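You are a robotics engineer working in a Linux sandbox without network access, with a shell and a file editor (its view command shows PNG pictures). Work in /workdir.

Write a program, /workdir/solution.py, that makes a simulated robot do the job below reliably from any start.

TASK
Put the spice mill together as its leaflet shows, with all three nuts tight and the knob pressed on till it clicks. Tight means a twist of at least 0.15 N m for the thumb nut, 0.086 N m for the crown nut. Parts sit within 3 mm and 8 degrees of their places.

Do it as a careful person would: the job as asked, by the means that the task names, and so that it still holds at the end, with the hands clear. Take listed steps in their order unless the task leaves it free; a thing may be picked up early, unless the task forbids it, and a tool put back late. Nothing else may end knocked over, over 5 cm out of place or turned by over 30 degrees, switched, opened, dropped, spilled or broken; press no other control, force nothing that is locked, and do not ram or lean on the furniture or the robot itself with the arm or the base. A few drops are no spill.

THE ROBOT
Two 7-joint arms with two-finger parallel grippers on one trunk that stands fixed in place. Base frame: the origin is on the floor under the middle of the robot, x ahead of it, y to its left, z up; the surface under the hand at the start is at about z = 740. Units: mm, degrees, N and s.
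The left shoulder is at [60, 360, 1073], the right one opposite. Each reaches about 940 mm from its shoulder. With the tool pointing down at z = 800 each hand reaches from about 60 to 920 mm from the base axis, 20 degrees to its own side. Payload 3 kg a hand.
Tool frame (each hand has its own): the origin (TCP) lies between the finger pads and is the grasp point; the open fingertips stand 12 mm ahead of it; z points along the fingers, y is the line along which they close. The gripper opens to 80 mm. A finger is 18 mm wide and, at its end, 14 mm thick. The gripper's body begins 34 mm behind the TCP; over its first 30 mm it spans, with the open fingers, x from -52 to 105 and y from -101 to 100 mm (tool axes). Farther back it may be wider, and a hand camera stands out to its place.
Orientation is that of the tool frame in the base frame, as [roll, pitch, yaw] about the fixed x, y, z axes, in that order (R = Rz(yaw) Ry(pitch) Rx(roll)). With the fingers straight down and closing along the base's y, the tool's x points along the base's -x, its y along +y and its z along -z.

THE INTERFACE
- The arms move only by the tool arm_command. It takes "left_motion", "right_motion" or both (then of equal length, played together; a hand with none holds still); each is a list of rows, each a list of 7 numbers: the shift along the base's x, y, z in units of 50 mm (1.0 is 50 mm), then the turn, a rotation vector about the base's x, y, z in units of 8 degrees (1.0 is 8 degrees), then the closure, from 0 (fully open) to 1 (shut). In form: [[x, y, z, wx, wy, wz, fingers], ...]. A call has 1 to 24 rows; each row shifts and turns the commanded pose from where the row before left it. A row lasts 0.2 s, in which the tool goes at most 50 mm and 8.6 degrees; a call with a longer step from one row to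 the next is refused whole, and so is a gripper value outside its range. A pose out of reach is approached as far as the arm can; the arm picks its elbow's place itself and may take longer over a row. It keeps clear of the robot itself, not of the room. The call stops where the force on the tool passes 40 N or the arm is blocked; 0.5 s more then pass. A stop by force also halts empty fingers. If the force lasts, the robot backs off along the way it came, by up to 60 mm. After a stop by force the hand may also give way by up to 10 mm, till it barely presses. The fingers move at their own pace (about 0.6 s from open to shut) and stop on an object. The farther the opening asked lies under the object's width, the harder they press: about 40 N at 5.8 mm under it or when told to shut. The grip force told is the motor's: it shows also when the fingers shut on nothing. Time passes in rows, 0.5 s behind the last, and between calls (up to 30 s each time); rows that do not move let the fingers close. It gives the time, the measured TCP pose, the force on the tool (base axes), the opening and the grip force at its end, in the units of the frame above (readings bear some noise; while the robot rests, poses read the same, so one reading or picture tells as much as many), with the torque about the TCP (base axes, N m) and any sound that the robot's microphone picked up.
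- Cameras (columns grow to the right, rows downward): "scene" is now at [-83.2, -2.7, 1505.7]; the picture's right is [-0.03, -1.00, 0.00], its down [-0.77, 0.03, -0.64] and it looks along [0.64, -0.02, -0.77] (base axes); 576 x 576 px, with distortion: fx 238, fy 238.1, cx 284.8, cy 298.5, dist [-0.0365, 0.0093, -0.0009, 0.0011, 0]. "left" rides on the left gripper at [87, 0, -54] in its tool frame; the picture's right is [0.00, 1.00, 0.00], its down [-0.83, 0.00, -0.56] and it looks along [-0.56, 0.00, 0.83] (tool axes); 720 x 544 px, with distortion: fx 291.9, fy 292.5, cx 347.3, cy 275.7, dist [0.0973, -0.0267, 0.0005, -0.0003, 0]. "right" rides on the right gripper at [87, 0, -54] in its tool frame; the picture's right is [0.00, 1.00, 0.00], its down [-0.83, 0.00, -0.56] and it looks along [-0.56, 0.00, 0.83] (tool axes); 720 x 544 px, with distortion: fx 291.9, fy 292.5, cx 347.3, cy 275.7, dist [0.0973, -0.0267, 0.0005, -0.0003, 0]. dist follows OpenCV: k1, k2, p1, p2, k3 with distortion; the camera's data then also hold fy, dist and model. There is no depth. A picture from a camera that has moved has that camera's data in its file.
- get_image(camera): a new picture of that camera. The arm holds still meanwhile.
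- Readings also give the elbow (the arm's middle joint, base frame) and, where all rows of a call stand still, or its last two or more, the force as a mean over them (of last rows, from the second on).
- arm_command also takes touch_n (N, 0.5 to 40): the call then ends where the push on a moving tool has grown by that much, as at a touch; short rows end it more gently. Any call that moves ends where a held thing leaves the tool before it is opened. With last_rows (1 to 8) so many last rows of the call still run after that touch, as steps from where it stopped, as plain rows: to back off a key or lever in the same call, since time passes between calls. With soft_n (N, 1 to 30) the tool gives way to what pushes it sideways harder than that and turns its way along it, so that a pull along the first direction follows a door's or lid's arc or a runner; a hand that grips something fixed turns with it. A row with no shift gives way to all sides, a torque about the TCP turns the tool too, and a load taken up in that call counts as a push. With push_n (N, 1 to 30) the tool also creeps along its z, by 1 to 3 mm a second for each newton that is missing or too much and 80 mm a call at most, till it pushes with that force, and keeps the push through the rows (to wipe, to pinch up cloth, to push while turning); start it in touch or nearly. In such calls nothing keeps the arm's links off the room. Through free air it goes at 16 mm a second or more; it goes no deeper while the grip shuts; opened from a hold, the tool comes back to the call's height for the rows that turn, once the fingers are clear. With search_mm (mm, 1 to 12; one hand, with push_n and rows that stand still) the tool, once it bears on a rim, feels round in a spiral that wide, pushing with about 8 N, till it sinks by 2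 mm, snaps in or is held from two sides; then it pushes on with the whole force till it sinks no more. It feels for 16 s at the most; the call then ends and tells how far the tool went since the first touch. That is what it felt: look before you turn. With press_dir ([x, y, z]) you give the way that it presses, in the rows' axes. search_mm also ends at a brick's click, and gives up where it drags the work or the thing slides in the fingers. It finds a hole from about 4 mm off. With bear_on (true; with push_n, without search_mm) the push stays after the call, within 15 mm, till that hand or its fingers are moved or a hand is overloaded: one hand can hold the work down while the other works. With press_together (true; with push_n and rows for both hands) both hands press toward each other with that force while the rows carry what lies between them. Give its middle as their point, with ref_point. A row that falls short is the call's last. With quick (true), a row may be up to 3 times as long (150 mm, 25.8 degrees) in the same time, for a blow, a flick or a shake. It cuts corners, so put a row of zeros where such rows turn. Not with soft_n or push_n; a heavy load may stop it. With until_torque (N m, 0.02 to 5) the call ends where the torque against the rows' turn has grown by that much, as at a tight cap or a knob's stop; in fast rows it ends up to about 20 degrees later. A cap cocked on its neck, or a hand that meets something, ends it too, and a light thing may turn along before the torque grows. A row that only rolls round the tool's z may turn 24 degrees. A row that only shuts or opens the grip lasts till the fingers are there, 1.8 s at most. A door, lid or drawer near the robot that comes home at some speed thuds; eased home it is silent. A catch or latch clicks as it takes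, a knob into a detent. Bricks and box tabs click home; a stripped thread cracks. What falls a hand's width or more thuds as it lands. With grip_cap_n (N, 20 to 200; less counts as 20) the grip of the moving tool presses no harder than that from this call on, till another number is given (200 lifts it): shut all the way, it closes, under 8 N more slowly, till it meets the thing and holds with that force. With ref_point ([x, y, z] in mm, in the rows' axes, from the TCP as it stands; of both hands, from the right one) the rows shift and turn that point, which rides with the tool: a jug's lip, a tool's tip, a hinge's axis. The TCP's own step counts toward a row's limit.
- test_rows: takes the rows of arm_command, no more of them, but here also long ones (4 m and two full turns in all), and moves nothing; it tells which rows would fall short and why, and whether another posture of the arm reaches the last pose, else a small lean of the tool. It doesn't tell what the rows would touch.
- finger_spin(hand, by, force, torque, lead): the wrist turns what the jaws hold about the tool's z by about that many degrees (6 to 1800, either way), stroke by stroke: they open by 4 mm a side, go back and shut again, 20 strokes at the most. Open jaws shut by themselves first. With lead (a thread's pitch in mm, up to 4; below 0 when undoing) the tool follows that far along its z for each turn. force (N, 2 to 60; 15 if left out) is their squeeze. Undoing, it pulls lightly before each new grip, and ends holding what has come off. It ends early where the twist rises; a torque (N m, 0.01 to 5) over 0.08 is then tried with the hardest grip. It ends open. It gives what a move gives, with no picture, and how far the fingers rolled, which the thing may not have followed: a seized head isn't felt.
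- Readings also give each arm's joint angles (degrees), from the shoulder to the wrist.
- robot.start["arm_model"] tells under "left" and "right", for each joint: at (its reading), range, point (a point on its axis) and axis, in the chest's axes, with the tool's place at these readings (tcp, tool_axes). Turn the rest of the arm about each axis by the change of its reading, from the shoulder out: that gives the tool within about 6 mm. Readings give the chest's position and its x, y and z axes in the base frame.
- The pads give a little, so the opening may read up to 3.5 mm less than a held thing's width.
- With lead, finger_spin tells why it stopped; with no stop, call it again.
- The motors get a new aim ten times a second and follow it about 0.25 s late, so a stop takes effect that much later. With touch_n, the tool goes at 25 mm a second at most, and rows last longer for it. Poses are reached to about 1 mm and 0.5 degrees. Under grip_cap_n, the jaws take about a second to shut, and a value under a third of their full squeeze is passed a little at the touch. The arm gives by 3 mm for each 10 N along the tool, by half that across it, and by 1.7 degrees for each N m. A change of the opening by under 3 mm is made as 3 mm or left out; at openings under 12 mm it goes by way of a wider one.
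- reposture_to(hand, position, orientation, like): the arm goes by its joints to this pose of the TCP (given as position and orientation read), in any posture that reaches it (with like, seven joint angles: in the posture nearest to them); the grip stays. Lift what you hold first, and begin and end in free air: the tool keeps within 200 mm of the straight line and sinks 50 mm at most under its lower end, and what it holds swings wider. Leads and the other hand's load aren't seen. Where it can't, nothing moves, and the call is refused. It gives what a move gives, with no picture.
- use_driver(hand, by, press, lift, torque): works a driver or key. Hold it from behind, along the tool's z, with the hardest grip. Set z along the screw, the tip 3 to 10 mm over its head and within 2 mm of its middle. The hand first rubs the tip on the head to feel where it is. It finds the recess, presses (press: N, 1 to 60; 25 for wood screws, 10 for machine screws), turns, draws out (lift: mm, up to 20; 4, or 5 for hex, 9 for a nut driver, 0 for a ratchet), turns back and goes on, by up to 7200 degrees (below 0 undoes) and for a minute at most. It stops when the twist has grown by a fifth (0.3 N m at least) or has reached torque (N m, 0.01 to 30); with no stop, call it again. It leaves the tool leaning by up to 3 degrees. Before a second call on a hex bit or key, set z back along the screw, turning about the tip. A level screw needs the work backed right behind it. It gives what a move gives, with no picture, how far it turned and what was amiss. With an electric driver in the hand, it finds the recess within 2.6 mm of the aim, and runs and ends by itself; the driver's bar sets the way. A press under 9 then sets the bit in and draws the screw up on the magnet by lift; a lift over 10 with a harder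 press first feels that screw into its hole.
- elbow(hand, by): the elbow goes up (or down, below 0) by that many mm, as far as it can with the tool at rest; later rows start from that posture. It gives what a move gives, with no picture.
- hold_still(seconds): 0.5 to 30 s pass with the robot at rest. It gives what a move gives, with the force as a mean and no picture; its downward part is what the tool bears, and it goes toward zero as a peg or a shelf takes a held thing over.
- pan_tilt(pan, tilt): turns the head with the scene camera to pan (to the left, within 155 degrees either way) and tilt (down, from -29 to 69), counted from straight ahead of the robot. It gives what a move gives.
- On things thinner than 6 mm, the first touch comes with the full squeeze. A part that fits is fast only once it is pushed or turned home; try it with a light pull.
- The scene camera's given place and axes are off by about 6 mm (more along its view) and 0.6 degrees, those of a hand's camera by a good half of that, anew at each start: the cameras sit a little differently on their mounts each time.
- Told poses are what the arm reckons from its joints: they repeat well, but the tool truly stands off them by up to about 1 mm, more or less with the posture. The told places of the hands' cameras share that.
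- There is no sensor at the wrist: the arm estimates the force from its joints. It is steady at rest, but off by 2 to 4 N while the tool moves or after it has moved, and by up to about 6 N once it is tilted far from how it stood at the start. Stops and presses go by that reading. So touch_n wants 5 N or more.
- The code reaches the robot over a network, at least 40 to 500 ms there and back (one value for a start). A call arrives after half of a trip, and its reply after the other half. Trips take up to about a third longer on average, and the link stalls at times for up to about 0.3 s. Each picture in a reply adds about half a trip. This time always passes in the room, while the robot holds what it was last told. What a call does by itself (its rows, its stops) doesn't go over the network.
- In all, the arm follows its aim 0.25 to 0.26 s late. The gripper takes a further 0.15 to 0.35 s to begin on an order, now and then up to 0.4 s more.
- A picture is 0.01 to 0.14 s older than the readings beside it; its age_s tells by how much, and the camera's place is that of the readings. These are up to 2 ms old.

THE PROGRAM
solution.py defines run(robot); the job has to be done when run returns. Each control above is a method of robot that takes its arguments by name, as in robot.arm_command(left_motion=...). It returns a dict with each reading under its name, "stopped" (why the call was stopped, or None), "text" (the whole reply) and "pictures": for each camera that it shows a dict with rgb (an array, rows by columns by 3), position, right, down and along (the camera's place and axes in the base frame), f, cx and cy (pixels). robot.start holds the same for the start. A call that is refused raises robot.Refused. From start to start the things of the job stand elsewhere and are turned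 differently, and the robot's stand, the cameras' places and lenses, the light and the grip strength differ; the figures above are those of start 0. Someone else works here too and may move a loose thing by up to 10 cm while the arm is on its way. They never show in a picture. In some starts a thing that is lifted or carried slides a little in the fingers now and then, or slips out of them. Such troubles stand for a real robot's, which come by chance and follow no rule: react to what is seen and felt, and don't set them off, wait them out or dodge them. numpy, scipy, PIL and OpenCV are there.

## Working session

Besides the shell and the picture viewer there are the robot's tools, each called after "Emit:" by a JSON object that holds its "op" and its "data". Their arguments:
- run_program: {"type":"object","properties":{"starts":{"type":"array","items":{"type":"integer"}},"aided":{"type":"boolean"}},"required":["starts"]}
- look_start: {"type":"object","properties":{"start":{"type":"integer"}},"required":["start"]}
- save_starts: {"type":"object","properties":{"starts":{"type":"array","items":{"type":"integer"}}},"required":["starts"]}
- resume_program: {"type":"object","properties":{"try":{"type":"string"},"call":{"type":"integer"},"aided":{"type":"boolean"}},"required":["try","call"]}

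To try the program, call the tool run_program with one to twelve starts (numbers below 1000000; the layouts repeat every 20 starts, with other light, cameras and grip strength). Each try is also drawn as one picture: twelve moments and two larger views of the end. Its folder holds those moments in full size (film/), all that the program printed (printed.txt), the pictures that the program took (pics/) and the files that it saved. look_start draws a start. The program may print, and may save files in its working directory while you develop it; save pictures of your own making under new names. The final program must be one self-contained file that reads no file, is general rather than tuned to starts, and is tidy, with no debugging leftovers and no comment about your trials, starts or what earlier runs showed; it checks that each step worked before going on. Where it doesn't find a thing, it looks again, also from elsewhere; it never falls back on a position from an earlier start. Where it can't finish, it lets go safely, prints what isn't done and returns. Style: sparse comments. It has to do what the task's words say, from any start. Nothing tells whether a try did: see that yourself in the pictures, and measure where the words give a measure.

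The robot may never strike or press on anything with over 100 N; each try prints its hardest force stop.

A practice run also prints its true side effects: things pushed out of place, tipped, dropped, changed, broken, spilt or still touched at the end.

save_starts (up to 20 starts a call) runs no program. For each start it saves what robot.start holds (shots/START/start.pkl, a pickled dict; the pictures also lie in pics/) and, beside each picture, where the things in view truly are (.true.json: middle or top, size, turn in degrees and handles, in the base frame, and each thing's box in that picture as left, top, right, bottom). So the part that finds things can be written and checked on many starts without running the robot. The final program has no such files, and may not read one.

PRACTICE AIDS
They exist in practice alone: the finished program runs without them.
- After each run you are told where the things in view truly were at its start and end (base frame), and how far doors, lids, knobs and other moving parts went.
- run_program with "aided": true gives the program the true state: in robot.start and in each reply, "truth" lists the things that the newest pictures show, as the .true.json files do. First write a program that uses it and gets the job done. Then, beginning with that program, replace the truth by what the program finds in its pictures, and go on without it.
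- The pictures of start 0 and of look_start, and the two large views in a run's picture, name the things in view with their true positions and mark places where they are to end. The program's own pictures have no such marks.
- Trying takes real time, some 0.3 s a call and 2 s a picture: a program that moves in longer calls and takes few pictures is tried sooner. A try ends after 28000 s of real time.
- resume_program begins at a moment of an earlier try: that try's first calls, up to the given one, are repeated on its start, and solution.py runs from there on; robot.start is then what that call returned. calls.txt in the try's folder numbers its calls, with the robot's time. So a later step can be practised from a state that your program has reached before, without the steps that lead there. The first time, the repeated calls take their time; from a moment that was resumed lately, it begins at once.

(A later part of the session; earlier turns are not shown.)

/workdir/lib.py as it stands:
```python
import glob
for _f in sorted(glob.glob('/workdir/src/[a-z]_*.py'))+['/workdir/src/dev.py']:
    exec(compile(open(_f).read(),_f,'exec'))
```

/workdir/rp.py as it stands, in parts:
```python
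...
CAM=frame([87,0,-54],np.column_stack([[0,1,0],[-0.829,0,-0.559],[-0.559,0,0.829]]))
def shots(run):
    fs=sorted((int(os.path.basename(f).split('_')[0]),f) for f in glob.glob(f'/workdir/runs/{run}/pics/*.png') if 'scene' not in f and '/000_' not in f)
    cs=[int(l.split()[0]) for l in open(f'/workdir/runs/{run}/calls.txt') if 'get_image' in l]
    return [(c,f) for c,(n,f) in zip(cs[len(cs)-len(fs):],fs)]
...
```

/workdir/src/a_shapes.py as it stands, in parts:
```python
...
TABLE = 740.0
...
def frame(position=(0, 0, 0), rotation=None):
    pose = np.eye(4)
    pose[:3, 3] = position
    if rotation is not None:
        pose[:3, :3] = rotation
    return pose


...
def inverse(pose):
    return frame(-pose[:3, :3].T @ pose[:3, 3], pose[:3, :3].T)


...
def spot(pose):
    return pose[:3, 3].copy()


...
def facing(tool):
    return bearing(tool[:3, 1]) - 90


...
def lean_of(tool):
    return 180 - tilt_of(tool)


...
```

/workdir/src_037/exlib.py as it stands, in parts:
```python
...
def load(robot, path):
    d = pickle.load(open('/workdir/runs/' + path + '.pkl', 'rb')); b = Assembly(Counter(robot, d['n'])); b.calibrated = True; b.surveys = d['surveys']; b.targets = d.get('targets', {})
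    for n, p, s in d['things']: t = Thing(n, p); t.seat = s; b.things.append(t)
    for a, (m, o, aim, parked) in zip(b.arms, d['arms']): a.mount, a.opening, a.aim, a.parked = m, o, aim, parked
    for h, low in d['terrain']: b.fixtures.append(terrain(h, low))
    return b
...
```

Emit:
{"op": "run_program", "data": {"starts": [44,45,46,47,48,49,50,51,52,53]}}

```text
start 44: the program ran to its end; ended at 2363 s after 1337 calls; force stops 0; side effects: none; picture: runs/038_start44/film.png
truly, at the start (base frame, mm): spice mill box middle [605.0, -40.0, 788.0], turned -3.0 degrees; mill drawer middle [538.0, -225.0, 760.0], turned -114.0 degrees; mill spindle middle [753.0, 69.0, 798.0], turned -92.0 degrees; cone burr middle [535.0, 139.0, 750.0], turned 101.0 degrees; ring burr middle [457.0, 53.0, 748.0], turned -31.0 degrees; brass spacer middle [440.0, 233.0, 750.0], turned -26.0 degrees; mill hopper middle [685.0, 205.0, 761.0], turned -135.0 degrees; nylon washer middle [415.0, -312.0, 742.0], turned 54.0 degrees; copper collar middle [416.0, -176.0, 744.0], turned 126.0 degrees; mill crank middle [676.0, -221.0, 750.0], turned -15.0 degrees; thumb nut middle [654.0, -295.0, 747.0], turned 168.0 degrees; thumb nut middle [655.0, -410.0, 747.0], turned 120.0 degrees; crown nut middle [782.0, -221.0, 749.0], turned -57.0 degrees; crank knob middle [752.0, -311.0, 753.0], turned -74.0 degrees; spindle block middle [753.0, 69.0, 751.0], turned -92.0 degrees; orange dot key middle [620.0, -515.0, 749.0], turned -90.0 degrees
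truly, at the end (base frame, mm): spice mill box middle [622.0, -12.0, 788.0], turned -86.0 degrees; mill drawer middle [588.0, -16.0, 770.0], turned -86.0 degrees; ring burr middle [622.0, -12.0, 818.0], turned -86.0 degrees; mill hopper middle [623.0, -13.0, 839.0], turned -86.0 degrees; copper collar middle [623.0, -13.0, 869.0], turned 94.0 degrees; mill crank middle [625.0, -50.0, 883.0], turned -87.0 degrees; thumb nut middle [676.0, 50.0, 829.0], turned 104.0 degrees; thumb nut middle [569.0, -74.0, 829.0], turned 116.0 degrees; crown nut middle [623.0, -14.0, 891.0], turned -114.0 degrees; crank knob middle [627.0, -84.0, 897.0], turned -159.0 degrees; orange dot key middle [620.0, -515.0, 749.0], turned -90.0 degrees; yellow dot key middle [620.0, -604.0, 749.0], turned -90.0 degrees; sharp key middle [645.0, -562.0, 754.0], turned -90.0 degrees; pink dot key middle [619.0, -668.0, 749.0], turned -90.0 degrees; sharp key middle [645.0, -708.0, 754.0], turned -90.0 degrees; teal dot key middle [620.0, -756.0, 749.0], turned -90.0 degrees
Trouble with the spindle: the spindle does not go down.
Trouble with the spindle: the spindle does not go down.
Trouble with the spindle: the spindle does not go down.
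Trouble with the spindle: the spindle does not go down.
Trouble with the spindle: the spindle does not go down.
Trouble with the hopper: the hopper has slid in the fingers.
The spice mill is put together.

start 45: the program ran to its end; ended at 3448 s after 2016 calls; force stops 0; side effects: sm stand tipped; sm stand on the floor; picture: runs/038_start45/film.png
truly, at the start (base frame, mm): spice mill box middle [722.0, -3.0, 788.0], turned 100.0 degrees; mill drawer middle [516.0, -117.0, 760.0], turned -83.0 degrees; mill spindle middle [695.0, 173.0, 798.0], turned -76.0 degrees; cone burr middle [551.0, 62.0, 750.0], turned 91.0 degrees; ring burr middle [437.0, 117.0, 748.0], turned -4.0 degrees; brass spacer middle [596.0, 17.0, 750.0], turned 132.0 degrees; mill hopper middle [731.0, 265.0, 761.0], turned -134.0 degrees; nylon washer middle [505.0, -2.0, 742.0], turned 174.0 degrees; copper collar middle [584.0, 131.0, 744.0], turned 105.0 degrees; mill crank middle [635.0, -266.0, 750.0], turned -153.0 degrees; thumb nut middle [823.0, -214.0, 747.0], turned 93.0 degrees; thumb nut middle [718.0, -312.0, 747.0], turned 100.0 degrees; crown nut middle [688.0, -190.0, 749.0], turned -103.0 degrees; crank knob middle [755.0, -140.0, 753.0], turned 27.0 degrees; spindle block middle [695.0, 173.0, 751.0], turned -76.0 degrees; orange dot key middle [670.0, -465.0, 749.0], turned -90.0 degrees
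truly, at the end (base frame, mm): spice mill box middle [686.0, -1.0, 788.0], turned -81.0 degrees; mill drawer middle [651.0, -6.0, 770.0], turned -81.0 degrees; mill hopper middle [686.0, -1.0, 839.0], turned -81.0 degrees; copper collar middle [686.0, -2.0, 869.0], turned 126.0 degrees; mill crank middle [691.0, -38.0, 883.0], turned -81.0 degrees; thumb nut middle [733.0, 65.0, 829.0], turned 65.0 degrees; thumb nut middle [638.0, -68.0, 829.0], turned 105.0 degrees; crown nut middle [686.0, -2.0, 891.0], turned 138.0 degrees; crank knob middle [398.0, 79.0, 753.0], turned 10.0 degrees; yellow dot key middle [670.0, -554.0, 749.0], turned -90.0 degrees; orange dot key middle [670.0, -465.0, 749.0], turned -90.0 degrees; sharp key middle [695.0, -512.0, 754.0], turned -90.0 degrees; pink dot key middle [669.0, -618.0, 749.0], turned -90.0 degrees; sharp key middle [695.0, -658.0, 754.0], turned -90.0 degrees; teal dot key middle [670.0, -707.0, 749.0], turned -90.0 degrees
Trouble with the drawer: there is no free way for the left hand.
Trouble with the hopper: the hopper does not go down.
Trouble with the hopper: the left hand was stopped on its way (stopped in row 6 (left hand): the held thing left the tool; the commanded pose is now the measured one).
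Trouble with the crank: the right hand was stopped on its way (stopped in row 5 (right hand): the held thing left the tool; the commanded pose is now the measured one).
Trouble with the knob: the left hand was stopped on its way (stopped in row 9 (left hand): the held thing left the tool; the commanded pose is now the measured one).
Trouble with the knob: there is no free way for the right hand.
Trouble with the knob: there is no free way for the right hand.
Trouble with the knob: there is no free way for the right hand.
Trouble with the knob: there is no free way for the right hand.
Trouble with the knob: there is no free way for the right hand.
Not done: the knob, pointing the crank.

start 46: the program ran to its end; ended at 1593 s after 982 calls; force stops 0; side effects: none; picture: runs/038_start46/film.png
truly, at the start (base frame, mm): spice mill box middle [660.0, -10.0, 788.0], turned -90.0 degrees; mill drawer middle [603.0, -161.0, 760.0], turned 80.0 degrees; mill spindle middle [562.0, 128.0, 798.0], turned -79.0 degrees; cone burr middle [522.0, -43.0, 750.0], turned -34.0 degrees; ring burr middle [464.0, 255.0, 748.0], turned 35.0 degrees; brass spacer middle [445.0, 17.0, 750.0], turned 50.0 degrees; mill hopper middle [651.0, 299.0, 761.0], turned -156.0 degrees; nylon washer middle [464.0, 188.0, 742.0], turned 117.0 degrees; copper collar middle [423.0, -41.0, 744.0], turned 162.0 degrees; mill crank middle [745.0, -198.0, 750.0], turned -177.0 degrees; thumb nut middle [442.0, -253.0, 747.0], turned -130.0 degrees; thumb nut middle [479.0, -127.0, 747.0], turned -107.0 degrees; crown nut middle [516.0, -396.0, 749.0], turned -170.0 degrees; crank knob middle [757.0, -142.0, 753.0], turned -133.0 degrees; spindle block middle [562.0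, 128.0, 751.0], turned -79.0 degrees; orange dot key middle [620.0, -465.0, 749.0], turned -90.0 degrees
truly, at the end (base frame, mm): spice mill box middle [679.0, -4.0, 788.0], turned -97.0 degrees; mill drawer middle [644.0, 0.0, 770.0], turned -97.0 degrees; ring burr middle [679.0, -5.0, 818.0], turned 84.0 degrees; mill hopper middle [679.0, -3.0, 839.0], turned -97.0 degrees; copper collar middle [679.0, -4.0, 869.0], turned 108.0 degrees; mill crank middle [674.0, -40.0, 883.0], turned -97.0 degrees; thumb nut middle [614.0, -55.0, 829.0], turned -153.0 degrees; thumb nut middle [743.0, 47.0, 829.0], turned -175.0 degrees; crown nut middle [679.0, -5.0, 891.0], turned 132.0 degrees; crank knob middle [669.0, -74.0, 898.0], turned 132.0 degrees; yellow dot key middle [620.0, -554.0, 749.0], turned -90.0 degrees; pink dot key middle [619.0, -618.0, 749.0], turned -90.0 degrees; sharp key middle [645.0, -512.0, 754.0], turned -90.0 degrees; orange dot key middle [620.0, -465.0, 749.0], turned -90.0 degrees; sharp key middle [645.0, -658.0, 754.0], turned -90.0 degrees; teal dot key middle [620.0, -707.0, 749.0], turned -90.0 degrees
Trouble with the drawer: the drawer is not where it was.
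Trouble with the washer: the washer has slid in the fingers.
The spice mill is put together.

start 47: the program ran to its end; ended at 2137 s after 1339 calls; force stops 3, the hardest at 53 N; side effects: sm crank is still touched; sm crown is still touched; picture: runs/038_start47/film.png
truly, at the start (base frame, mm): spice mill box middle [688.0, -5.0, 788.0], turned -177.0 degrees; mill drawer middle [472.0, -122.0, 760.0], turned 31.0 degrees; mill spindle middle [746.0, 183.0, 798.0], turned -109.0 degrees; cone burr middle [452.0, 9.0, 750.0], turned 62.0 degrees; ring burr middle [535.0, 319.0, 748.0], turned -100.0 degrees; brass spacer middle [424.0, 105.0, 750.0], turned 73.0 degrees; mill hopper middle [685.0, 305.0, 761.0], turned -135.0 degrees; nylon washer middle [545.0, 211.0, 742.0], turned 50.0 degrees; copper collar middle [362.0, 150.0, 744.0], turned 158.0 degrees; mill crank middle [647.0, -169.0, 750.0], turned -80.0 degrees; thumb nut middle [487.0, 77.0, 747.0], turned -81.0 degrees; thumb nut middle [624.0, -358.0, 747.0], turned 67.0 degrees; crown nut middle [720.0, -182.0, 749.0], turned -179.0 degrees; crank knob middle [575.0, -230.0, 753.0], turned 154.0 degrees; spindle block middle [746.0, 183.0, 751.0], turned -109.0 degrees; orange dot key middle [620.0, -415.0, 749.0], turned -90.0 degrees
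truly, at the end (base frame, mm): spice mill box middle [721.0, -199.0, 788.0], turned -47.0 degrees; mill drawer middle [696.0, -222.0, 770.0], turned -47.0 degrees; mill spindle middle [722.0, -199.0, 841.0], turned -47.0 degrees; cone burr middle [721.0, -199.0, 818.0], turned 160.0 degrees; ring burr middle [721.0, -199.0, 818.0], turned -47.0 degrees; brass spacer middle [722.0, -199.0, 838.0], turned 151.0 degrees; mill hopper middle [721.0, -199.0, 839.0], turned -47.0 degrees; copper collar middle [722.0, -199.0, 869.0], turned -158.0 degrees; mill crank middle [747.0, -225.0, 879.0], turned -47.0 degrees; thumb nut middle [725.0, -117.0, 829.0], turned -125.0 degrees; thumb nut middle [718.0, -281.0, 829.0], turned 90.0 degrees; crown nut middle [722.0, -199.0, 898.0], turned 157.0 degrees; crank knob middle [575.0, -230.0, 753.0], turned 154.0 degrees; orange dot key middle [620.0, -415.0, 749.0], turned -90.0 degrees; sharp key middle [645.0, -462.0, 754.0], turned -90.0 degrees; spice mill leaflet middle [907.0, 85.0, 873.0], turned -90.0 degrees
Trouble with the crank: row 3 steps farther than a row can; nothing moved.
Trouble with the crank: the crank does not go down.
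Trouble with the crown nut: the crown nut does not go down.
Trouble with the crown nut: the crown nut does not go down.
Trouble with the crown nut: the crown nut does not go down.
Trouble with the crown nut: the crown nut does not go down.
Trouble with the crown nut: the crown nut does not go down.
Trouble with the crown nut: the right hand was stopped on its way (stopped in row 9 (right hand): the force on the tool passed its limit at 53 N (the readings are from after the stop); the commanded pose is now the measured one).
The hands are not back at rest: the right hand was stopped on its way (stopped in row 5 (right hand): the force on the tool passed its limit at 49 N (the readings are from after the stop); the commanded pose is now the measured one).
Not done: the crown nut, tightening the crown nut, the knob, pointing the crank.

start 48: the program ran to its end; ended at 1491 s after 939 calls; force stops 0; side effects: none; picture: runs/038_start48/film.png
truly, at the start (base frame, mm): spice mill box middle [697.0, 17.0, 788.0], turned -92.0 degrees; mill drawer middle [418.0, -91.0, 760.0], turned -93.0 degrees; mill spindle middle [692.0, 217.0, 798.0], turned -63.0 degrees; cone burr middle [425.0, 174.0, 750.0], turned -168.0 degrees; ring burr middle [523.0, -24.0, 748.0], turned -90.0 degrees; brass spacer middle [593.0, -127.0, 750.0], turned -128.0 degrees; mill hopper middle [683.0, 313.0, 761.0], turned -137.0 degrees; nylon washer middle [537.0, 344.0, 742.0], turned 104.0 degrees; copper collar middle [546.0, -248.0, 744.0], turned -118.0 degrees; mill crank middle [714.0, -121.0, 750.0], turned 35.0 degrees; thumb nut middle [863.0, -250.0, 747.0], turned -71.0 degrees; thumb nut middle [651.0, -234.0, 747.0], turned -178.0 degrees; crown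 nut middle [629.0, -189.0, 749.0], turned -70.0 degrees; crank knob middle [498.0, 84.0, 753.0], turned 73.0 degrees; orange dot key middle [620.0, -415.0, 749.0], turned -90.0 degrees; spindle block middle [692.0, 217.0, 751.0], turned -63.0 degrees
truly, at the end (base frame, mm): spice mill box middle [647.0, 58.0, 788.0], turned -91.0 degrees; mill drawer middle [613.0, 59.0, 770.0], turned -91.0 degrees; ring burr middle [648.0, 57.0, 818.0], turned -91.0 degrees; mill hopper middle [648.0, 59.0, 839.0], turned -91.0 degrees; copper collar middle [647.0, 58.0, 869.0], turned -128.0 degrees; mill crank middle [646.0, 22.0, 883.0], turned -92.0 degrees; thumb nut middle [588.0, 1.0, 829.0], turned -83.0 degrees; thumb nut middle [707.0, 114.0, 829.0], turned 95.0 degrees; crown nut middle [647.0, 58.0, 891.0], turned 144.0 degrees; crank knob middle [645.0, -12.0, 898.0], turned 90.0 degrees; yellow dot key middle [620.0, -504.0, 749.0], turned -90.0 degrees; pink dot key middle [619.0, -568.0, 749.0], turned -90.0 degrees; sharp key middle [645.0, -608.0, 754.0], turned -90.0 degrees; teal dot key middle [620.0, -656.0, 749.0], turned -90.0 degrees; sharp key middle [645.0, -462.0, 754.0], turned -90.0 degrees; orange dot key middle [620.0, -415.0, 749.0], turned -90.0 degrees
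The spice mill is put together.

start 49: the program ran to its end; ended at 1457 s after 849 calls; force stops 0; side effects: none; picture: runs/038_start49/film.png
truly, at the start (base frame, mm): spice mill box middle [710.0, 40.0, 788.0], turned -90.0 degrees; mill drawer middle [807.0, -292.0, 760.0], turned -73.0 degrees; mill spindle middle [748.0, 215.0, 798.0], turned -102.0 degrees; cone burr middle [531.0, 192.0, 750.0], turned -89.0 degrees; ring burr middle [556.0, 75.0, 748.0], turned -173.0 degrees; brass spacer middle [561.0, 272.0, 750.0], turned 136.0 degrees; mill hopper middle [740.0, 306.0, 761.0], turned -133.0 degrees; nylon washer middle [576.0, -53.0, 742.0], turned -126.0 degrees; copper collar middle [633.0, -126.0, 744.0], turned 32.0 degrees; mill crank middle [645.0, -334.0, 750.0], turned -72.0 degrees; thumb nut middle [525.0, -153.0, 747.0], turned 99.0 degrees; thumb nut middle [757.0, -89.0, 747.0], turned -20.0 degrees; crown nut middle [463.0, -13.0, 749.0], turned -79.0 degrees; crank knob middle [516.0, -228.0, 753.0], turned -115.0 degrees; orange dot key middle [670.0, -415.0, 749.0], turned -90.0 degrees; sharp key middle [695.0, -462.0, 754.0], turned -90.0 degrees
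truly, at the end (base frame, mm): spice mill box middle [647.0, 62.0, 788.0], turned -97.0 degrees; mill drawer middle [613.0, 67.0, 770.0], turned -97.0 degrees; brass spacer middle [647.0, 62.0, 837.0], turned 127.0 degrees; mill hopper middle [647.0, 63.0, 839.0], turned -97.0 degrees; copper collar middle [647.0, 62.0, 869.0], turned 13.0 degrees; mill crank middle [642.0, 26.0, 883.0], turned -98.0 degrees; thumb nut middle [582.0, 12.0, 829.0], turned 58.0 degrees; thumb nut middle [712.0, 113.0, 829.0], turned -109.0 degrees; crown nut middle [647.0, 62.0, 891.0], turned -166.0 degrees; crank knob middle [637.0, -8.0, 898.0], turned -143.0 degrees; yellow dot key middle [670.0, -504.0, 749.0], turned -90.0 degrees; pink dot key middle [669.0, -568.0, 749.0], turned -90.0 degrees; teal dot key middle [670.0, -657.0, 749.0], turned -90.0 degrees; sharp key middle [695.0, -608.0, 754.0], turned -90.0 degrees; sharp key middle [695.0, -462.0, 754.0], turned -90.0 degrees; orange dot key middle [670.0, -415.0, 749.0], turned -90.0 degrees
The spice mill is put together.

start 50: the program ran to its end; ended at 1869 s after 980 calls; force stops 0; side effects: none; picture: runs/038_start50/film.png
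truly, at the start (base frame, mm): spice mill box middle [597.0, 36.0, 788.0], turned 179.0 degrees; mill drawer middle [567.0, -219.0, 760.0], turned -149.0 degrees; mill spindle middle [741.0, 194.0, 798.0], turned -77.0 degrees; cone burr middle [446.0, 149.0, 750.0], turned 64.0 degrees; ring burr middle [436.0, 310.0, 748.0], turned 82.0 degrees; brass spacer middle [545.0, 372.0, 750.0], turned -157.0 degrees; mill hopper middle [685.0, 305.0, 761.0], turned -135.0 degrees; nylon washer middle [727.0, -43.0, 742.0], turned -80.0 degrees; copper collar middle [504.0, 246.0, 744.0], turned 142.0 degrees; mill crank middle [392.0, 52.0, 750.0], turned 103.0 degrees; thumb nut middle [374.0, -191.0, 747.0], turned -161.0 degrees; thumb nut middle [387.0, -91.0, 747.0], turned -153.0 degrees; crown nut middle [346.0, -242.0, 749.0], turned 154.0 degrees; crank knob middle [634.0, -361.0, 753.0], turned 145.0 degrees; spindle block middle [741.0, 194.0, 751.0], turned -77.0 degrees; orange dot key middle [620.0, -415.0, 749.0], turned -90.0 degrees
truly, at the end (base frame, mm): spice mill box middle [630.0, 84.0, 788.0], turned -82.0 degrees; mill drawer middle [596.0, 79.0, 770.0], turned -82.0 degrees; cone burr middle [630.0, 84.0, 817.0], turned 62.0 degrees; ring burr middle [630.0, 84.0, 818.0], turned 98.0 degrees; brass spacer middle [630.0, 83.0, 837.0], turned 170.0 degrees; mill hopper middle [630.0, 83.0, 839.0], turned -82.0 degrees; copper collar middle [630.0, 82.0, 869.0], turned 166.0 degrees; mill crank middle [635.0, 46.0, 883.0], turned -81.0 degrees; thumb nut middle [580.0, 19.0, 829.0], turned 169.0 degrees; thumb nut middle [679.0, 150.0, 829.0], turned 141.0 degrees; crown nut middle [629.0, 82.0, 891.0], turned 125.0 degrees; crank knob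 middle [640.0, 12.0, 897.0], turned -171.0 degrees; yellow dot key middle [620.0, -504.0, 749.0], turned -90.0 degrees; pink dot key middle [619.0, -568.0, 749.0], turned -90.0 degrees; sharp key middle [645.0, -608.0, 754.0], turned -90.0 degrees; teal dot key middle [620.0, -657.0, 749.0], turned -90.0 degrees
Trouble with the hopper: the hopper has slid in the fingers.
The spice mill is put together.

start 51: the program ran to its end; ended at 1897 s after 1186 calls; force stops 1, the hardest at 40 N; side effects: none; picture: runs/038_start51/film.png
truly, at the start (base frame, mm): spice mill box middle [702.0, 35.0, 788.0], turned -177.0 degrees; mill drawer middle [501.0, -37.0, 760.0], turned -178.0 degrees; mill spindle middle [729.0, 197.0, 798.0], turned -56.0 degrees; cone burr middle [502.0, 263.0, 750.0], turned -153.0 degrees; ring burr middle [370.0, 91.0, 748.0], turned -3.0 degrees; brass spacer middle [460.0, -170.0, 750.0], turned 5.0 degrees; mill hopper middle [685.0, 315.0, 761.0], turned -136.0 degrees; nylon washer middle [564.0, -41.0, 742.0], turned 93.0 degrees; copper collar middle [460.0, 162.0, 744.0], turned 77.0 degrees; mill crank middle [681.0, -243.0, 750.0], turned 70.0 degrees; thumb nut middle [536.0, 115.0, 747.0], turned -158.0 degrees; thumb nut middle [457.0, -253.0, 747.0], turned 66.0 degrees; crown nut middle [658.0, -143.0, 749.0], turned 159.0 degrees; crank knob middle [762.0, -97.0, 753.0], turned -20.0 degrees; spindle block middle [729.0, 197.0, 751.0], turned -56.0 degrees; orange dot key middle [620.0, -415.0, 749.0], turned -90.0 degrees
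truly, at the end (base frame, mm): spice mill box middle [652.0, 54.0, 788.0], turned -88.0 degrees; mill drawer middle [618.0, 54.0, 770.0], turned -88.0 degrees; ring burr middle [652.0, 54.0, 818.0], turned 93.0 degrees; mill hopper middle [653.0, 55.0, 839.0], turned -88.0 degrees; copper collar middle [653.0, 55.0, 869.0], turned 113.0 degrees; mill crank middle [654.0, 19.0, 884.0], turned -88.0 degrees; thumb nut middle [708.0, 114.0, 829.0], turned 76.0 degrees; thumb nut middle [597.0, -6.0, 829.0], turned 52.0 degrees; crown nut middle [652.0, 55.0, 891.0], turned 100.0 degrees; crank knob middle [655.0, -15.0, 899.0], turned -147.0 degrees; yellow dot key middle [620.0, -504.0, 749.0], turned -90.0 degrees; pink dot key middle [619.0, -568.0, 749.0], turned -90.0 degrees; sharp key middle [645.0, -608.0, 754.0], turned -90.0 degrees; teal dot key middle [620.0, -656.0, 749.0], turned -90.0 degrees; sharp key middle [645.0, -462.0, 754.0], turned -90.0 degrees; orange dot key middle [620.0, -415.0, 749.0], turned -90.0 degrees
Trouble with the ring burr: the ring does not sit at its place.
Trouble with the hopper: the hopper has slid in the fingers.
Trouble with the second thumb nut: the thumb nut is not where it was.
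Trouble with the collar: the collar could not be lifted.
The spice mill is put together.

start 52: the program ran to its end; ended at 1881 s after 962 calls; force stops 0; side effects: none; picture: runs/038_start52/film.png
truly, at the start (base frame, mm): spice mill box middle [638.0, -107.0, 788.0], turned 89.0 degrees; mill drawer middle [473.0, 43.0, 760.0], turned 90.0 degrees; mill spindle middle [624.0, 114.0, 798.0], turned -87.0 degrees; cone burr middle [451.0, -200.0, 750.0], turned -64.0 degrees; ring burr middle [461.0, 160.0, 748.0], turned -129.0 degrees; brass spacer middle [592.0, 8.0, 750.0], turned 58.0 degrees; mill hopper middle [685.0, 205.0, 761.0], turned -135.0 degrees; nylon washer middle [536.0, 167.0, 742.0], turned -137.0 degrees; copper collar middle [559.0, -416.0, 744.0], turned -32.0 degrees; mill crank middle [683.0, -315.0, 750.0], turned -105.0 degrees; thumb nut middle [384.0, -39.0, 747.0], turned 108.0 degrees; thumb nut middle [586.0, -262.0, 747.0], turned -26.0 degrees; crown nut middle [623.0, -340.0, 749.0], turned -49.0 degrees; crank knob middle [780.0, -390.0, 753.0], turned -126.0 degrees; spindle block middle [624.0, 114.0, 751.0], turned -87.0 degrees; orange dot key middle [620.0, -515.0, 749.0], turned -90.0 degrees
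truly, at the end (base frame, mm): spice mill box middle [606.0, -114.0, 788.0], turned -83.0 degrees; mill drawer middle [572.0, -118.0, 770.0], turned -83.0 degrees; ring burr middle [606.0, -114.0, 818.0], turned -84.0 degrees; mill hopper middle [607.0, -115.0, 839.0], turned 97.0 degrees; copper collar middle [607.0, -116.0, 869.0], turned -52.0 degrees; mill crank middle [610.0, -152.0, 883.0], turned -85.0 degrees; thumb nut middle [657.0, -50.0, 829.0], turned 46.0 degrees; thumb nut middle [555.0, -179.0, 829.0], turned -81.0 degrees; crown nut middle [607.0, -117.0, 891.0], turned -64.0 degrees; crank knob middle [613.0, -187.0, 897.0], turned 172.0 degrees; orange dot key middle [620.0, -515.0, 749.0], turned -90.0 degrees; yellow dot key middle [620.0, -604.0, 749.0], turned -90.0 degrees; sharp key middle [645.0, -562.0, 754.0], turned -90.0 degrees; pink dot key middle [619.0, -668.0, 749.0], turned -90.0 degrees; sharp key middle [645.0, -708.0, 754.0], turned -90.0 degrees; teal dot key middle [620.0, -756.0, 749.0], turned -90.0 degrees
Trouble with the hopper: the hopper is not where it was.
The spice mill is put together.

start 53: the program ran to its end; ended at 217 s after 110 calls; force stops 0; side effects: none; picture: runs/038_start53/film.png
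truly, at the start (base frame, mm): spice mill box middle [748.0, 107.0, 788.0], turned -96.0 degrees; mill drawer middle [555.0, -40.0, 760.0], turned -68.0 degrees; mill spindle middle [749.0, 253.0, 798.0], turned -107.0 degrees; cone burr middle [583.0, 194.0, 750.0], turned 56.0 degrees; ring burr middle [449.0, 298.0, 748.0], turned 136.0 degrees; brass spacer middle [826.0, -96.0, 750.0], turned -109.0 degrees; mill hopper middle [741.0, 416.0, 761.0], turned -141.0 degrees; nylon washer middle [551.0, 259.0, 742.0], turned -38.0 degrees; copper collar middle [774.0, -75.0, 744.0], turned -27.0 degrees; mill crank middle [511.0, 75.0, 750.0], turned -49.0 degrees; thumb nut middle [830.0, -217.0, 747.0], turned 98.0 degrees; thumb nut middle [656.0, 238.0, 747.0], turned 2.0 degrees; crown nut middle [652.0, -273.0, 749.0], turned 179.0 degrees; crank knob middle [509.0, -289.0, 753.0], turned 99.0 degrees; orange dot key middle [670.0, -365.0, 749.0], turned -90.0 degrees; spindle block middle [749.0, 253.0, 751.0], turned -107.0 degrees
truly, at the end (base frame, mm): spice mill box middle [748.0, 107.0, 788.0], turned -96.0 degrees; mill drawer middle [382.0, 180.0, 760.0], turned -8.0 degrees; mill spindle middle [749.0, 253.0, 798.0], turned -107.0 degrees; cone burr middle [583.0, 194.0, 750.0], turned 56.0 degrees; ring burr middle [449.0, 298.0, 748.0], turned 136.0 degrees; brass spacer middle [383.0, 60.0, 750.0], turned -48.0 degrees; mill hopper middle [741.0, 416.0, 761.0], turned -141.0 degrees; nylon washer middle [551.0, 259.0, 742.0], turned -38.0 degrees; copper collar middle [502.0, 179.0, 744.0], turned -82.0 degrees; mill crank middle [511.0, 75.0, 750.0], turned -49.0 degrees; thumb nut middle [830.0, -217.0, 747.0], turned 98.0 degrees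; thumb nut middle [656.0, 238.0, 747.0], turned 2.0 degrees; crown nut middle [652.0, -273.0, 749.0], turned 179.0 degrees; crank knob middle [509.0, -289.0, 753.0], turned 99.0 degrees
Trouble with the drawer: there is no free way for the right hand.
Trouble with the drawer: there is no free way for the right hand.
Trouble with the drawer: there is no free way for the right hand.
Trouble with the drawer: there is no free way for the right hand.
Trouble with the drawer: there is no free way for the right hand.
Trouble with the drawer: there is no free way for the right hand.
The hands are not back at rest: there is no free way for the right hand.
Not done: the drawer, shutting the drawer, the spindle, the cone burr, the ring burr, the spacer, the hopper, the first thumb nut, tightening the first thumb nut, the second thumb nut, tightening the second thumb nut, the washer, the collar, the crank, the crown nut, tightening the crown nut, the knob, pointing the crank.
```

```bash
cd /workdir && ls runs/038_start45 runs/038_start45/film && ls runs/038_start45/pics | wc -l && head -c 1500 runs/038_start45/calls.txt && cat rp.py && cat lg.sh
```

```text
runs/038_start45:
calls.txt
film
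film.png
pics
printed.txt
solution.py

runs/038_start45/film:
00_0s.png
01_105s.png
02_170s.png
03_353s.png
04_538s.png
05_923s.png
06_1137s.png
07_1557s.png
08_1916s.png
09_2611s.png
10_3054s.png
11_3448s.png
1206
1 2.8 s arm_command
2 4.8 s arm_command
3 4.9 s get_image
4 7.1 s arm_command
5 7.2 s get_image
6 9.6 s arm_command
7 9.7 s get_image
8 11.8 s arm_command
9 11.9 s get_image
10 15.3 s arm_command
11 16.2 s elbow
12 18.6 s arm_command
13 18.7 s get_image
14 20.8 s arm_command
15 20.9 s get_image
16 23.3 s arm_command
17 23.4 s get_image
18 25.5 s arm_command
19 25.6 s get_image
20 29.7 s arm_command
21 29.8 s get_image
22 32.1 s arm_command
23 32.2 s get_image
24 35.4 s arm_command
25 35.5 s get_image
26 39.6 s arm_command
27 39.7 s get_image
28 43.8 s arm_command
29 44.7 s elbow
30 48.4 s arm_command
31 48.5 s get_image
32 50.6 s arm_command
33 50.7 s get_image
34 54.0 s arm_command
35 54.0 s get_image
36 58.1 s arm_command
37 58.2 s get_image
38 85.0 s arm_command
39 85.1 s get_image
40 88.4 s arm_command
41 88.5 s get_image
42 89.8 s arm_command
43 91.7 s arm_command
44 92.7 s arm_command
45 93.8 s arm_command
46 94.6 s arm_command
47 94.7 s get_image
48 96.0 s arm_command
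49 99.0 s arm_command
50 99.1 s get_image
51 100.4 s arm_command
52 102.4 s arm_command
53 103.2 s arm_command
54 104.8 s arm_command
55 105.6 s arm_command
56 106.8 s arm_command
57 113.5 s arm_command
58 114.3 s arm_command
59 116.0 s arm_command
60 116.8 s arm_command
61 117.6 s arm_command
62 118.8 s elbow
63 120.0 s arm_command
64 124.2 s arm_command
65 124.3 s get_image
66 126.4 s arm_command
67 126.5 s get_image
68 128.9 s arm_command
69 129.0 s get_image
70 131.2 s arm_command
71 131.3 s get_image# replay helpers: views from a run's saved pictures
from lib import *
import json, types, sys, resource
class R:
    start=pickle.load(open('/workdir/shots/1/start.pkl','rb')); Refused=Exception
CAM=frame([87,0,-54],np.column_stack([[0,1,0],[-0.829,0,-0.559],[-0.559,0,0.829]]))
def shots(run):
    fs=sorted((int(os.path.basename(f).split('_')[0]),f) for f in glob.glob(f'/workdir/runs/{run}/pics/*.png') if 'scene' not in f and '/000_' not in f)
    cs=[int(l.split()[0]) for l in open(f'/workdir/runs/{run}/calls.txt') if 'get_image' in l]
    return [(c,f) for c,(n,f) in zip(cs[len(cs)-len(fs):],fs)]
def mkview(b,f,width=80):
    p=json.load(open(f[:-3]+'json')); p['rgb']=cv2.imread(f)[...,::-1].copy(); arm=b.arms['right' in f]
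    tool=frame(p['position'],np.column_stack([p['right'],p['down'],p['along']]))@inverse(CAM)
    v=View(p,types.SimpleNamespace(pose=tool,width=width,mount=arm.mount)); v.arm=arm; return v
def mem(): return resource.getrusage(resource.RUSAGE_SELF).ru_maxrss//1024
def survey(run,first=0,b=None):
    b=b or Assembly(R); fs=[f for n,f in shots(run) if n>=first][:16]; b.log=[]
    Bench.note=lambda self,tag,thing,views,pose,support,was=None: b.log.append((thing.name,pose,support)) if tag=='spotted' else None
    b.overview=lambda:[mkview(b,f) for f in fs[:8]]; b.box_views=lambda:[mkview(b,f) for f in fs[8:]]
    b.survey(); return b
if __name__=='__main__':
    print('base',mem()); t=time.time(); b=survey(sys.argv[1],int(sys.argv[2])); print(mem(),'MB',time.time()-t)
    for n,p,s in b.log: print(n,fmt(p),round(s,2))
#!/bin/bash
# lg.sh RUN PATTERN [grep options]
r=$1; p=$2; shift; shift
grep -v -E "spotted|stroke|state \|" runs/$r/log.txt | sed -E 's/ r=\[[^]]*\]//; s/tilt 0.0[01]//; s/  +/ /g; s/; the commanded pose is now the measured one//; s/\(the readings are from after the stop\)//; s/stopped in row ([0-9]+) \([a-z]+ hand\): the force on the tool changed by as much?/TOUCH/; s/ \| t=[0-9.]+//' | awk -v a=${A:-0} -v b=${B:-9999} '{if (match($0,/ c[0-9]+ /)) c=substr($0,RSTART+2,RLENGTH-3)+0; if (c>=a && c<=b) print}' | grep -E "$@" "$p" | cut -c1-${W:-165}
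```

View /workdir/runs/038_start45/film.png

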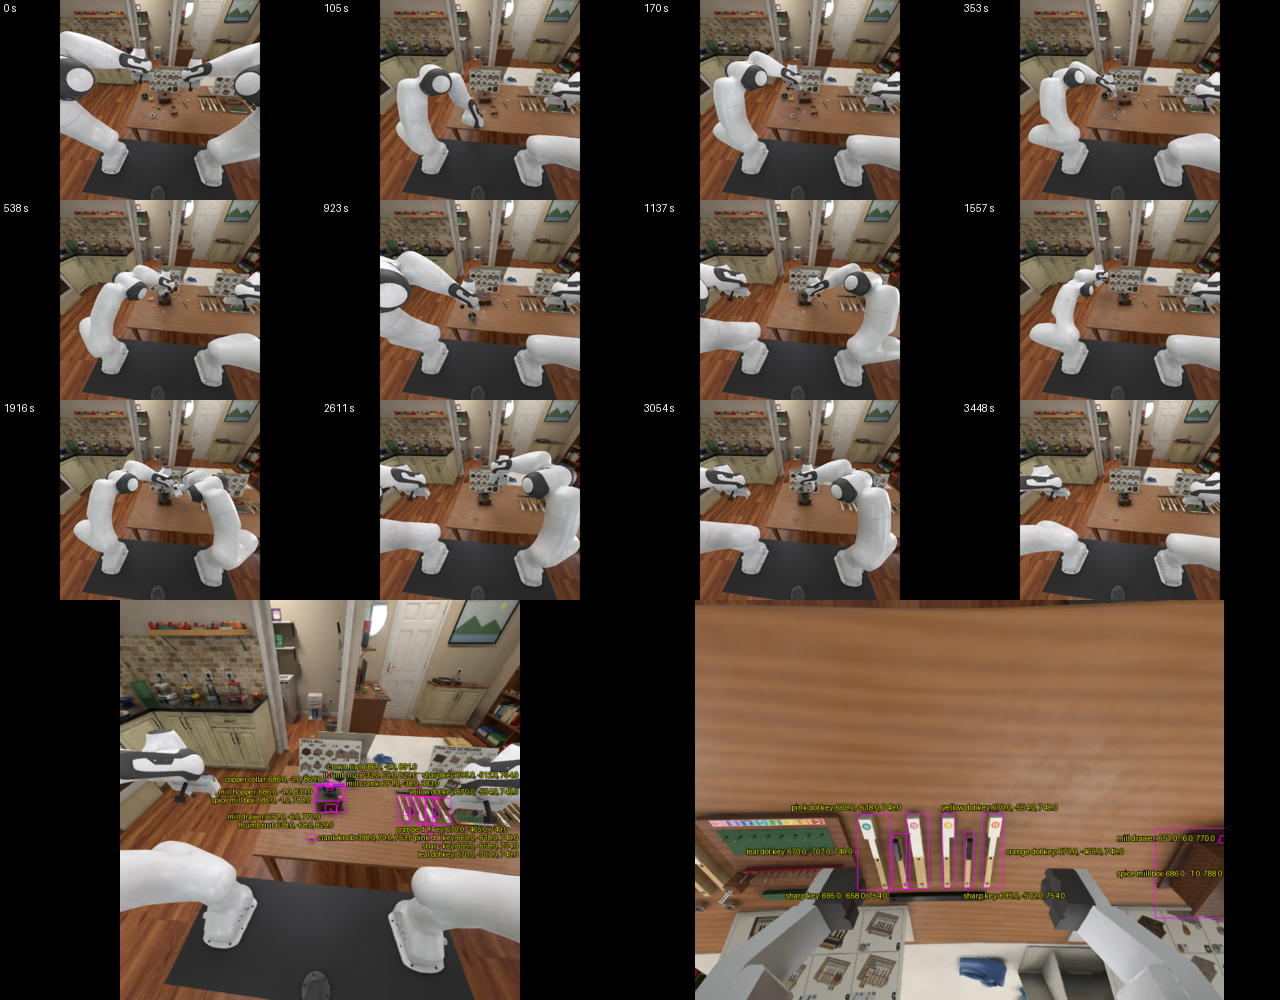

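```bash
cd /workdir && cat lib.py && cat > tl.py <<'E'
# tl.py RUN from to [m] : list the pictures with the tool's pose; m: montage
from rp import *
run=sys.argv[1]; a,b_=int(sys.argv[2]),int(sys.argv[3])
T={int(l.split()[0]):l.split()[1] for l in open(f'/workdir/runs/{run}/calls.txt')}
ims=[]
for c,f in shots(run):
    if a<=c<=b_:
        p=json.load(open(f[:-3]+'json')); tool=frame(p['position'],np.column_stack([p['right'],p['down'],p['along']]))@inverse(CAM)
        s=f"c{c} {T[c]}s {'R' if 'right' in f else 'L'} {(spot(tool)-[0,0,TABLE]).round().astype(int)} f{facing(tool):.0f} l{lean_of(tool):.0f}"
        if len(sys.argv)>4:
            im=cv2.resize(cv2.imread(f)[::-1,::-1],(360,272)) ; cv2.putText(im,s,(3,14),0,.45,(0,255,255),1); ims.append(im)
        else: print(s)
if ims:
    k=int(sys.argv[5]) if len(sys.argv)>5 else 1; ims=ims[::k][:25]
    while len(ims)%5: ims.append(ims[0]*0)
    cv2.imwrite('/tmp/m.jpg',np.vstack([np.hstack(ims[i:i+5]) for i in range(0,len(ims),5)]))
E
python3 tl.py 038_start53 0 200; tail -22 runs/038_start53/calls.txt | tr '\n' ';'
```

```text
import glob
for _f in sorted(glob.glob('/workdir/src/[a-z]_*.py'))+['/workdir/src/dev.py']:
    exec(compile(open(_f).read(),_f,'exec'))
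c3 5.9s L [520 330 260] f-0 l24
c5 8.6s L [720 330 259] f-0 l12
c7 11.6s L [720  90 260] f-0 l12
c9 14.2s L [520  90 260] f0 l24
c13 21.7s R [ 520 -330  260] f-0 l24
c15 24.4s R [ 720 -331  260] f-0 l12
c17 27.4s R [720 -91 260] f-0 l12
c19 30.1s R [520 -90 260] f0 l24
c21 34.9s R [607 120 190] f34 l1
c23 37.7s R [667 -57 215] f34 l25
c25 41.5s R [698  74 200] f-266 l1
c27 46.1s R [699  73 200] f-26 l1
c31 56.1s L [677 230 190] f-20 l1
c33 58.7s L [661  43 215] f-20 l25
c35 62.6s L [730 114 201] f40 l1
c37 67.2s L [729 113 200] f-80 l1
c41 98.8s R [536 -48 180] f-48 l1
c43 102.6s R [537 -47  72] f22 l1
c53 116.0s R [535 -47  27] f22 l1
c57 123.0s R [378 161  72] f82 l1
c65 140.4s R [774 -74 180] f65 l1
c67 144.3s R [774 -74  58] f-225 l1
c77 156.6s R [773 -74  14] f-225 l1
c80 162.5s R [502 181  59] f75 l1
c87 177.8s R [826 -95 183] f85 l15
c89 181.6s R [827 -96  67] f15 l15
c96 190.2s R [824 -95  23] f15 l15
c99 196.5s R [381  58  69] f75 l15
89 181.6 s get_image;90 183.2 s arm_command;91 185.2 s arm_command;92 186.3 s arm_command;93 187.5 s arm_command;94 188.9 s arm_command;95 189.9 s arm_command;96 190.2 s get_image;97 191.7 s arm_command;98 196.2 s arm_command;99 196.5 s get_image;100 198.0 s arm_command;101 199.8 s arm_command;102 201.2 s arm_command;103 202.2 s arm_command;104 203.4 s arm_command;105 208.5 s arm_command;106 209.5 s arm_command;107 210.9 s arm_command;108 211.9 s arm_command;109 213.9 s arm_command;110 217.0 s arm_command;
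```

View /workdir/runs/038_start53/film.png

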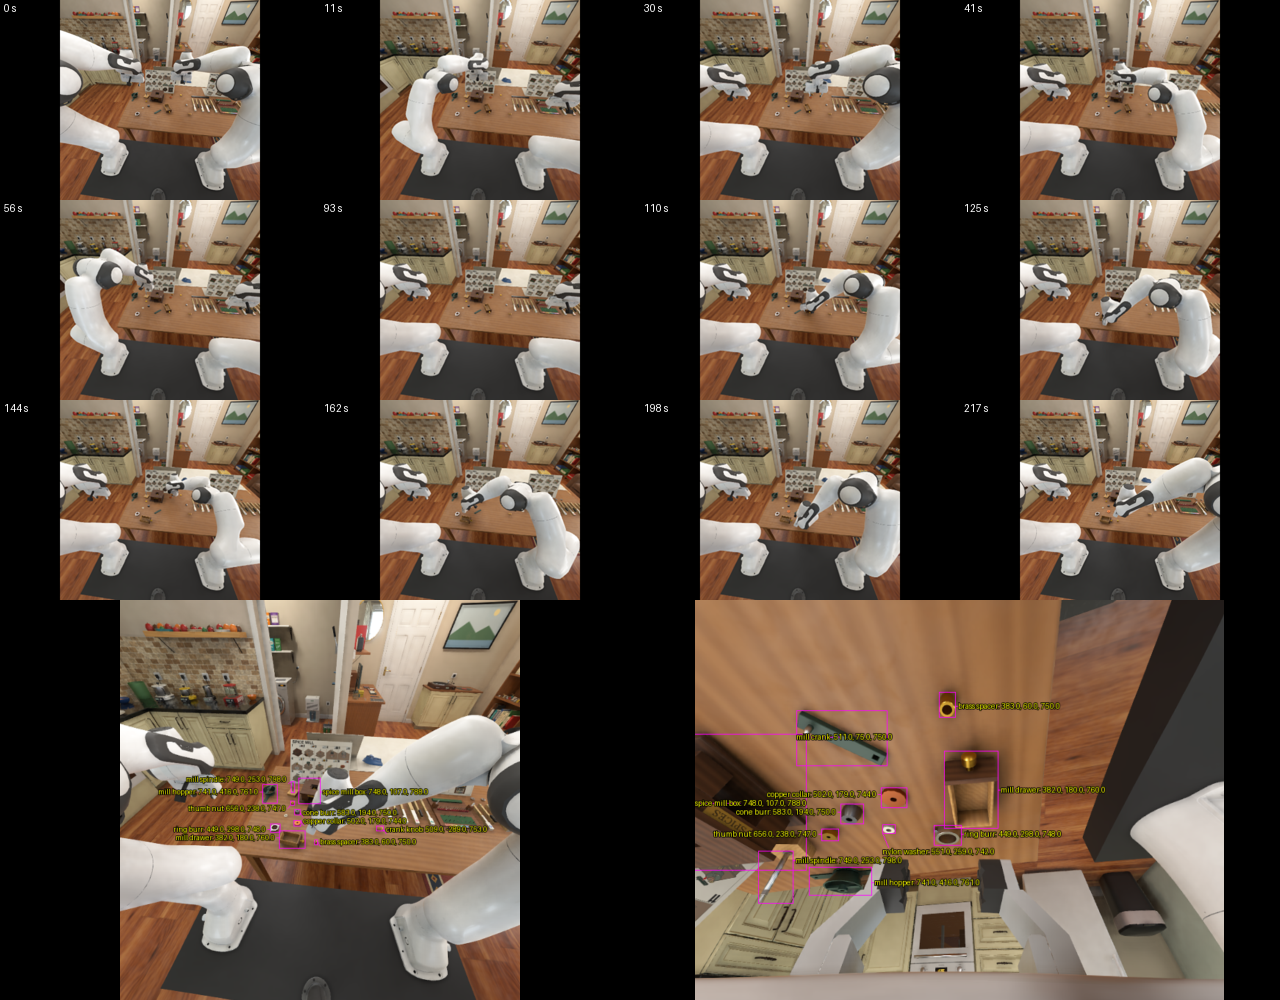

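```bash
cd /workdir && cat t4.py && python3 tl.py 038_start45 36 330
```

```text
# offline planning test: whole job with faked motions
from lib import *
import sys, layouts, resource
os.chdir('/tmp'); exec(open('/workdir/src/exlib.py').read()); os.chdir('/workdir')
class R:
    start=pickle.load(open('shots/1/start.pkl','rb')); Refused=Exception
def bench(s):
    b=Assembly(Counter(R))
    if os.path.exists(f'pics/bench{s+20}.pkl'):
        things,te=pickle.load(open(f'pics/bench{s+20}.pkl','rb')); b.fixtures=[terrain(te['heights'],te['low'])]
    else:
        things=sorted(truths(layouts.layout(s)),key=lambda t:t[0]!='box')
    b.things=[Thing(n,p) for n,p in things]; b.said=[]
    def pick(t,g):
        tool=t.pose@inverse(g.hold); a=g.arm; a.load,a.hold,a.grasp=t,g.hold,g; b.said.append(f'{t.name[:4]}{a.side[0].upper()}{lean_of(tool):.0f}'.replace('L0','L').replace('R0','R')); return a
    def put(a,p,r): a.load.pose=p; a.load=None; b.said[-1]='('+b.said[-1]+')'
    def drag(full):
        path,a,g=b.box_grip(full); assert len(path)>1; b.said.append(f'{len(full)}/'); b.said.append(f'DRAG{len(path)}{a.side[0]}[{path[-1][0,3]:.0f},{path[-1][1,3]:.0f},{yaw_of(path[-1]):.0f}]'); b.paths.append(path); b.set_box(path[-1])
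    b.pick,b.put_down,b.move_box=pick,put,drag; b.look_at_mill=lambda a,t,w=0:[]; b.paths=[]
    return b
def draw(b,im,col):
    px=lambda p:(int(220-p[1]*.44),int(330-(p[0]-280)*.44))
    for t in b.things:
        cv2.polylines(im,[cv2.convexHull(np.array([px(q) for q in apply(t.pose,t.shape.skin)]))],True,col,1)
    cv2.line(im,px(spot(b.box.pose)),px(apply(b.box.pose,(0,-208,0))),col,2)
    for path in b.paths: cv2.polylines(im,[np.array([px(spot(p)) for p in path])],False,(255,0,0),1)
ims=[]
for s in map(int,sys.argv[2:]):
    b=bench(s); t0=time.time(); im=np.full((330,440,3),255,np.uint8); draw(b,im,(170,170,170))
    try:
        b.place_box(); draw(b,im,(0,0,200)); b.said.append(f'{time.time()-t0:.0f}s|')
        if sys.argv[1]=='box': raise Failed('')
        d=b.loose('drawer'); a=b.fetch(d,lambda g:all(b.seatings(g.arm,g.hold,d,DRAWER_WAY[o],72) for o in (0,-1)),[Thing('c',b.box.pose,CORRIDOR)]); a.load=None; d.seat=DRAWER_SEAT; b.set_box(b.box.pose)
        for n,seat,drop,ways in [('spindle',shift(z=48),0,None),('cone',shift(z=107),40.5,None),('ring',shift(z=99),29,None),('spacer',shift(z=99.5),13,None),('hopper',shift(z=78)@turn(z=-45),0,None)]+[('thumb nut',shift(*q,88),6.7,[(bearing(q)+180,50)]) for q in STUDS]+[('washer',shift(z=120),0,None),('collar',shift(z=125),0,None),('crank',shift(z=133.5),0,None),('crown nut',shift(z=145.7),4.4,None),('knob',shift(72,0,141),0,[(0,0),(180,0)])]:
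            if not b.named(n) or all(t.seat is not None for t in b.named(n)): continue
            t=b.loose(n); a,st,_=b.bring(t,seat,ways); a.load=None; t.seat=raised(st,-drop); b.set_box(b.box.pose)
    except Failed as e: b.said.append('FAILED '+str(e))
    print(s,' '.join(b.said),f'{time.time()-t0:.0f}s {resource.getrusage(0).ru_maxrss>>10}MB',flush=True); cv2.putText(im,str(s),(5,20),0,.6,(0,0,255),2); ims.append(im)
cv2.imwrite(f'pics/plan{sys.argv[1]}.png',sheet(ims,4))
c37 58.2s L [702   8 200] f-89 l1
c39 85.1s L [594  18 182] f-100 l15
c41 88.5s L [595  19  67] f-30 l15
c47 94.7s L [595  18  22] f-30 l16
c50 99.1s L [379  41  68] f-60 l16
c65 124.3s L [471 370 260] f20 l24
c67 126.5s L [671 370 261] f20 l12
c69 129.0s L [670 130 260] f20 l12
c71 131.3s L [470 130 260] f20 l24
c75 137.8s R [ 471 -369  260] f-20 l24
c77 140.1s R [ 671 -370  260] f-20 l12
c79 142.6s R [ 671 -130  260] f-20 l12
c81 144.8s R [ 470 -129  260] f-20 l24
c83 150.9s R [583  25 191] f28 l1
c85 153.2s R [ 695 -120  216] f28 l25
c87 156.6s R [705 -11 201] f88 l1
c89 160.8s R [705 -12 201] f-32 l1
c93 170.4s L [670 129 192] f-29 l1
c95 173.4s L [609 -44 216] f-29 l25
c97 177.5s L [705   7 201] f31 l1
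c99 181.7s L [705   6 201] f-89 l1
c103 204.6s R [724  -1 184] f35 l1
c105 207.7s R [724  -2 154] f-35 l1
c118 243.6s R [555 -40 182] f20 l1
c120 245.9s R [555  39 182] f-20 l1
c122 253.9s R [ 499 -119  181] f-63 l1
c124 258.1s R [ 498 -117   73] f8 l1
c134 269.5s R [ 496 -118   27] f8 l1
c137 274.1s R [521 -39 215] f-51 l3
c139 277.1s R [521 -39 214] f18 l3
c147 290.1s L [674 128 191] f-75 l1
c154 298.2s L [674 129 191] f-75 l1
c162 312.8s R [552 -25 196] f81 l1
c164 315.8s R [553 -25 195] f11 l1
c165 316.2s R [553 -25 195] f11 l1
c172 331.9s R [553 -24 195] f-60 l1
c174 335.0s R [554 -24 195] f10 l1
c175 335.4s R [554 -24 195] f10 l1
c178 344.4s L [695 174 181] f24 l1
c180 347.7s L [695 174 126] f-46 l1
c190 359.5s L [696 172  81] f-46 l1
c194 365.3s L [687   0 260] f-35 l1
c207 380.3s L [688  -1 190] f-35 l1
c209 383.6s L [552  62 180] f10 l1
c211 387.0s L [552  61  60] f-60 l1
c221 397.8s L [552  62  15] f-60 l1
c225 403.0s L [688  -2 197] f-105 l1
c228 407.2s L [688  -2 197] f-35 l1
c240 419.9s L [687  -1 190] f-35 l1
c242 423.6s L [438 118 180] f26 l1
c244 427.1s L [438 117  66] f-44 l1
c254 437.9s L [436 116  22] f-44 l1
c257 442.3s L [687  -1 204] f-50 l1
c259 445.3s L [687  -1 204] f-120 l1
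c272 459.5s L [686  -2 189] f-120 l1
c274 463.1s L [380  40 180] f-145 l1
c276 466.5s L [381  40  65] f-75 l1
c283 474.0s L [381  40  20] f-75 l1
c286 478.5s L [686  -1 202] f-105 l1
c288 481.5s L [687  -1 202] f-35 l1
c301 495.4s L [687   0 189] f-35 l1
c303 498.6s L [731 266 179] f-69 l1
c305 501.9s L [731 266  89] f1 l1
c315 512.3s L [731 265  45] f1 l1
c318 516.9s L [686   0 227] f55 l1
```

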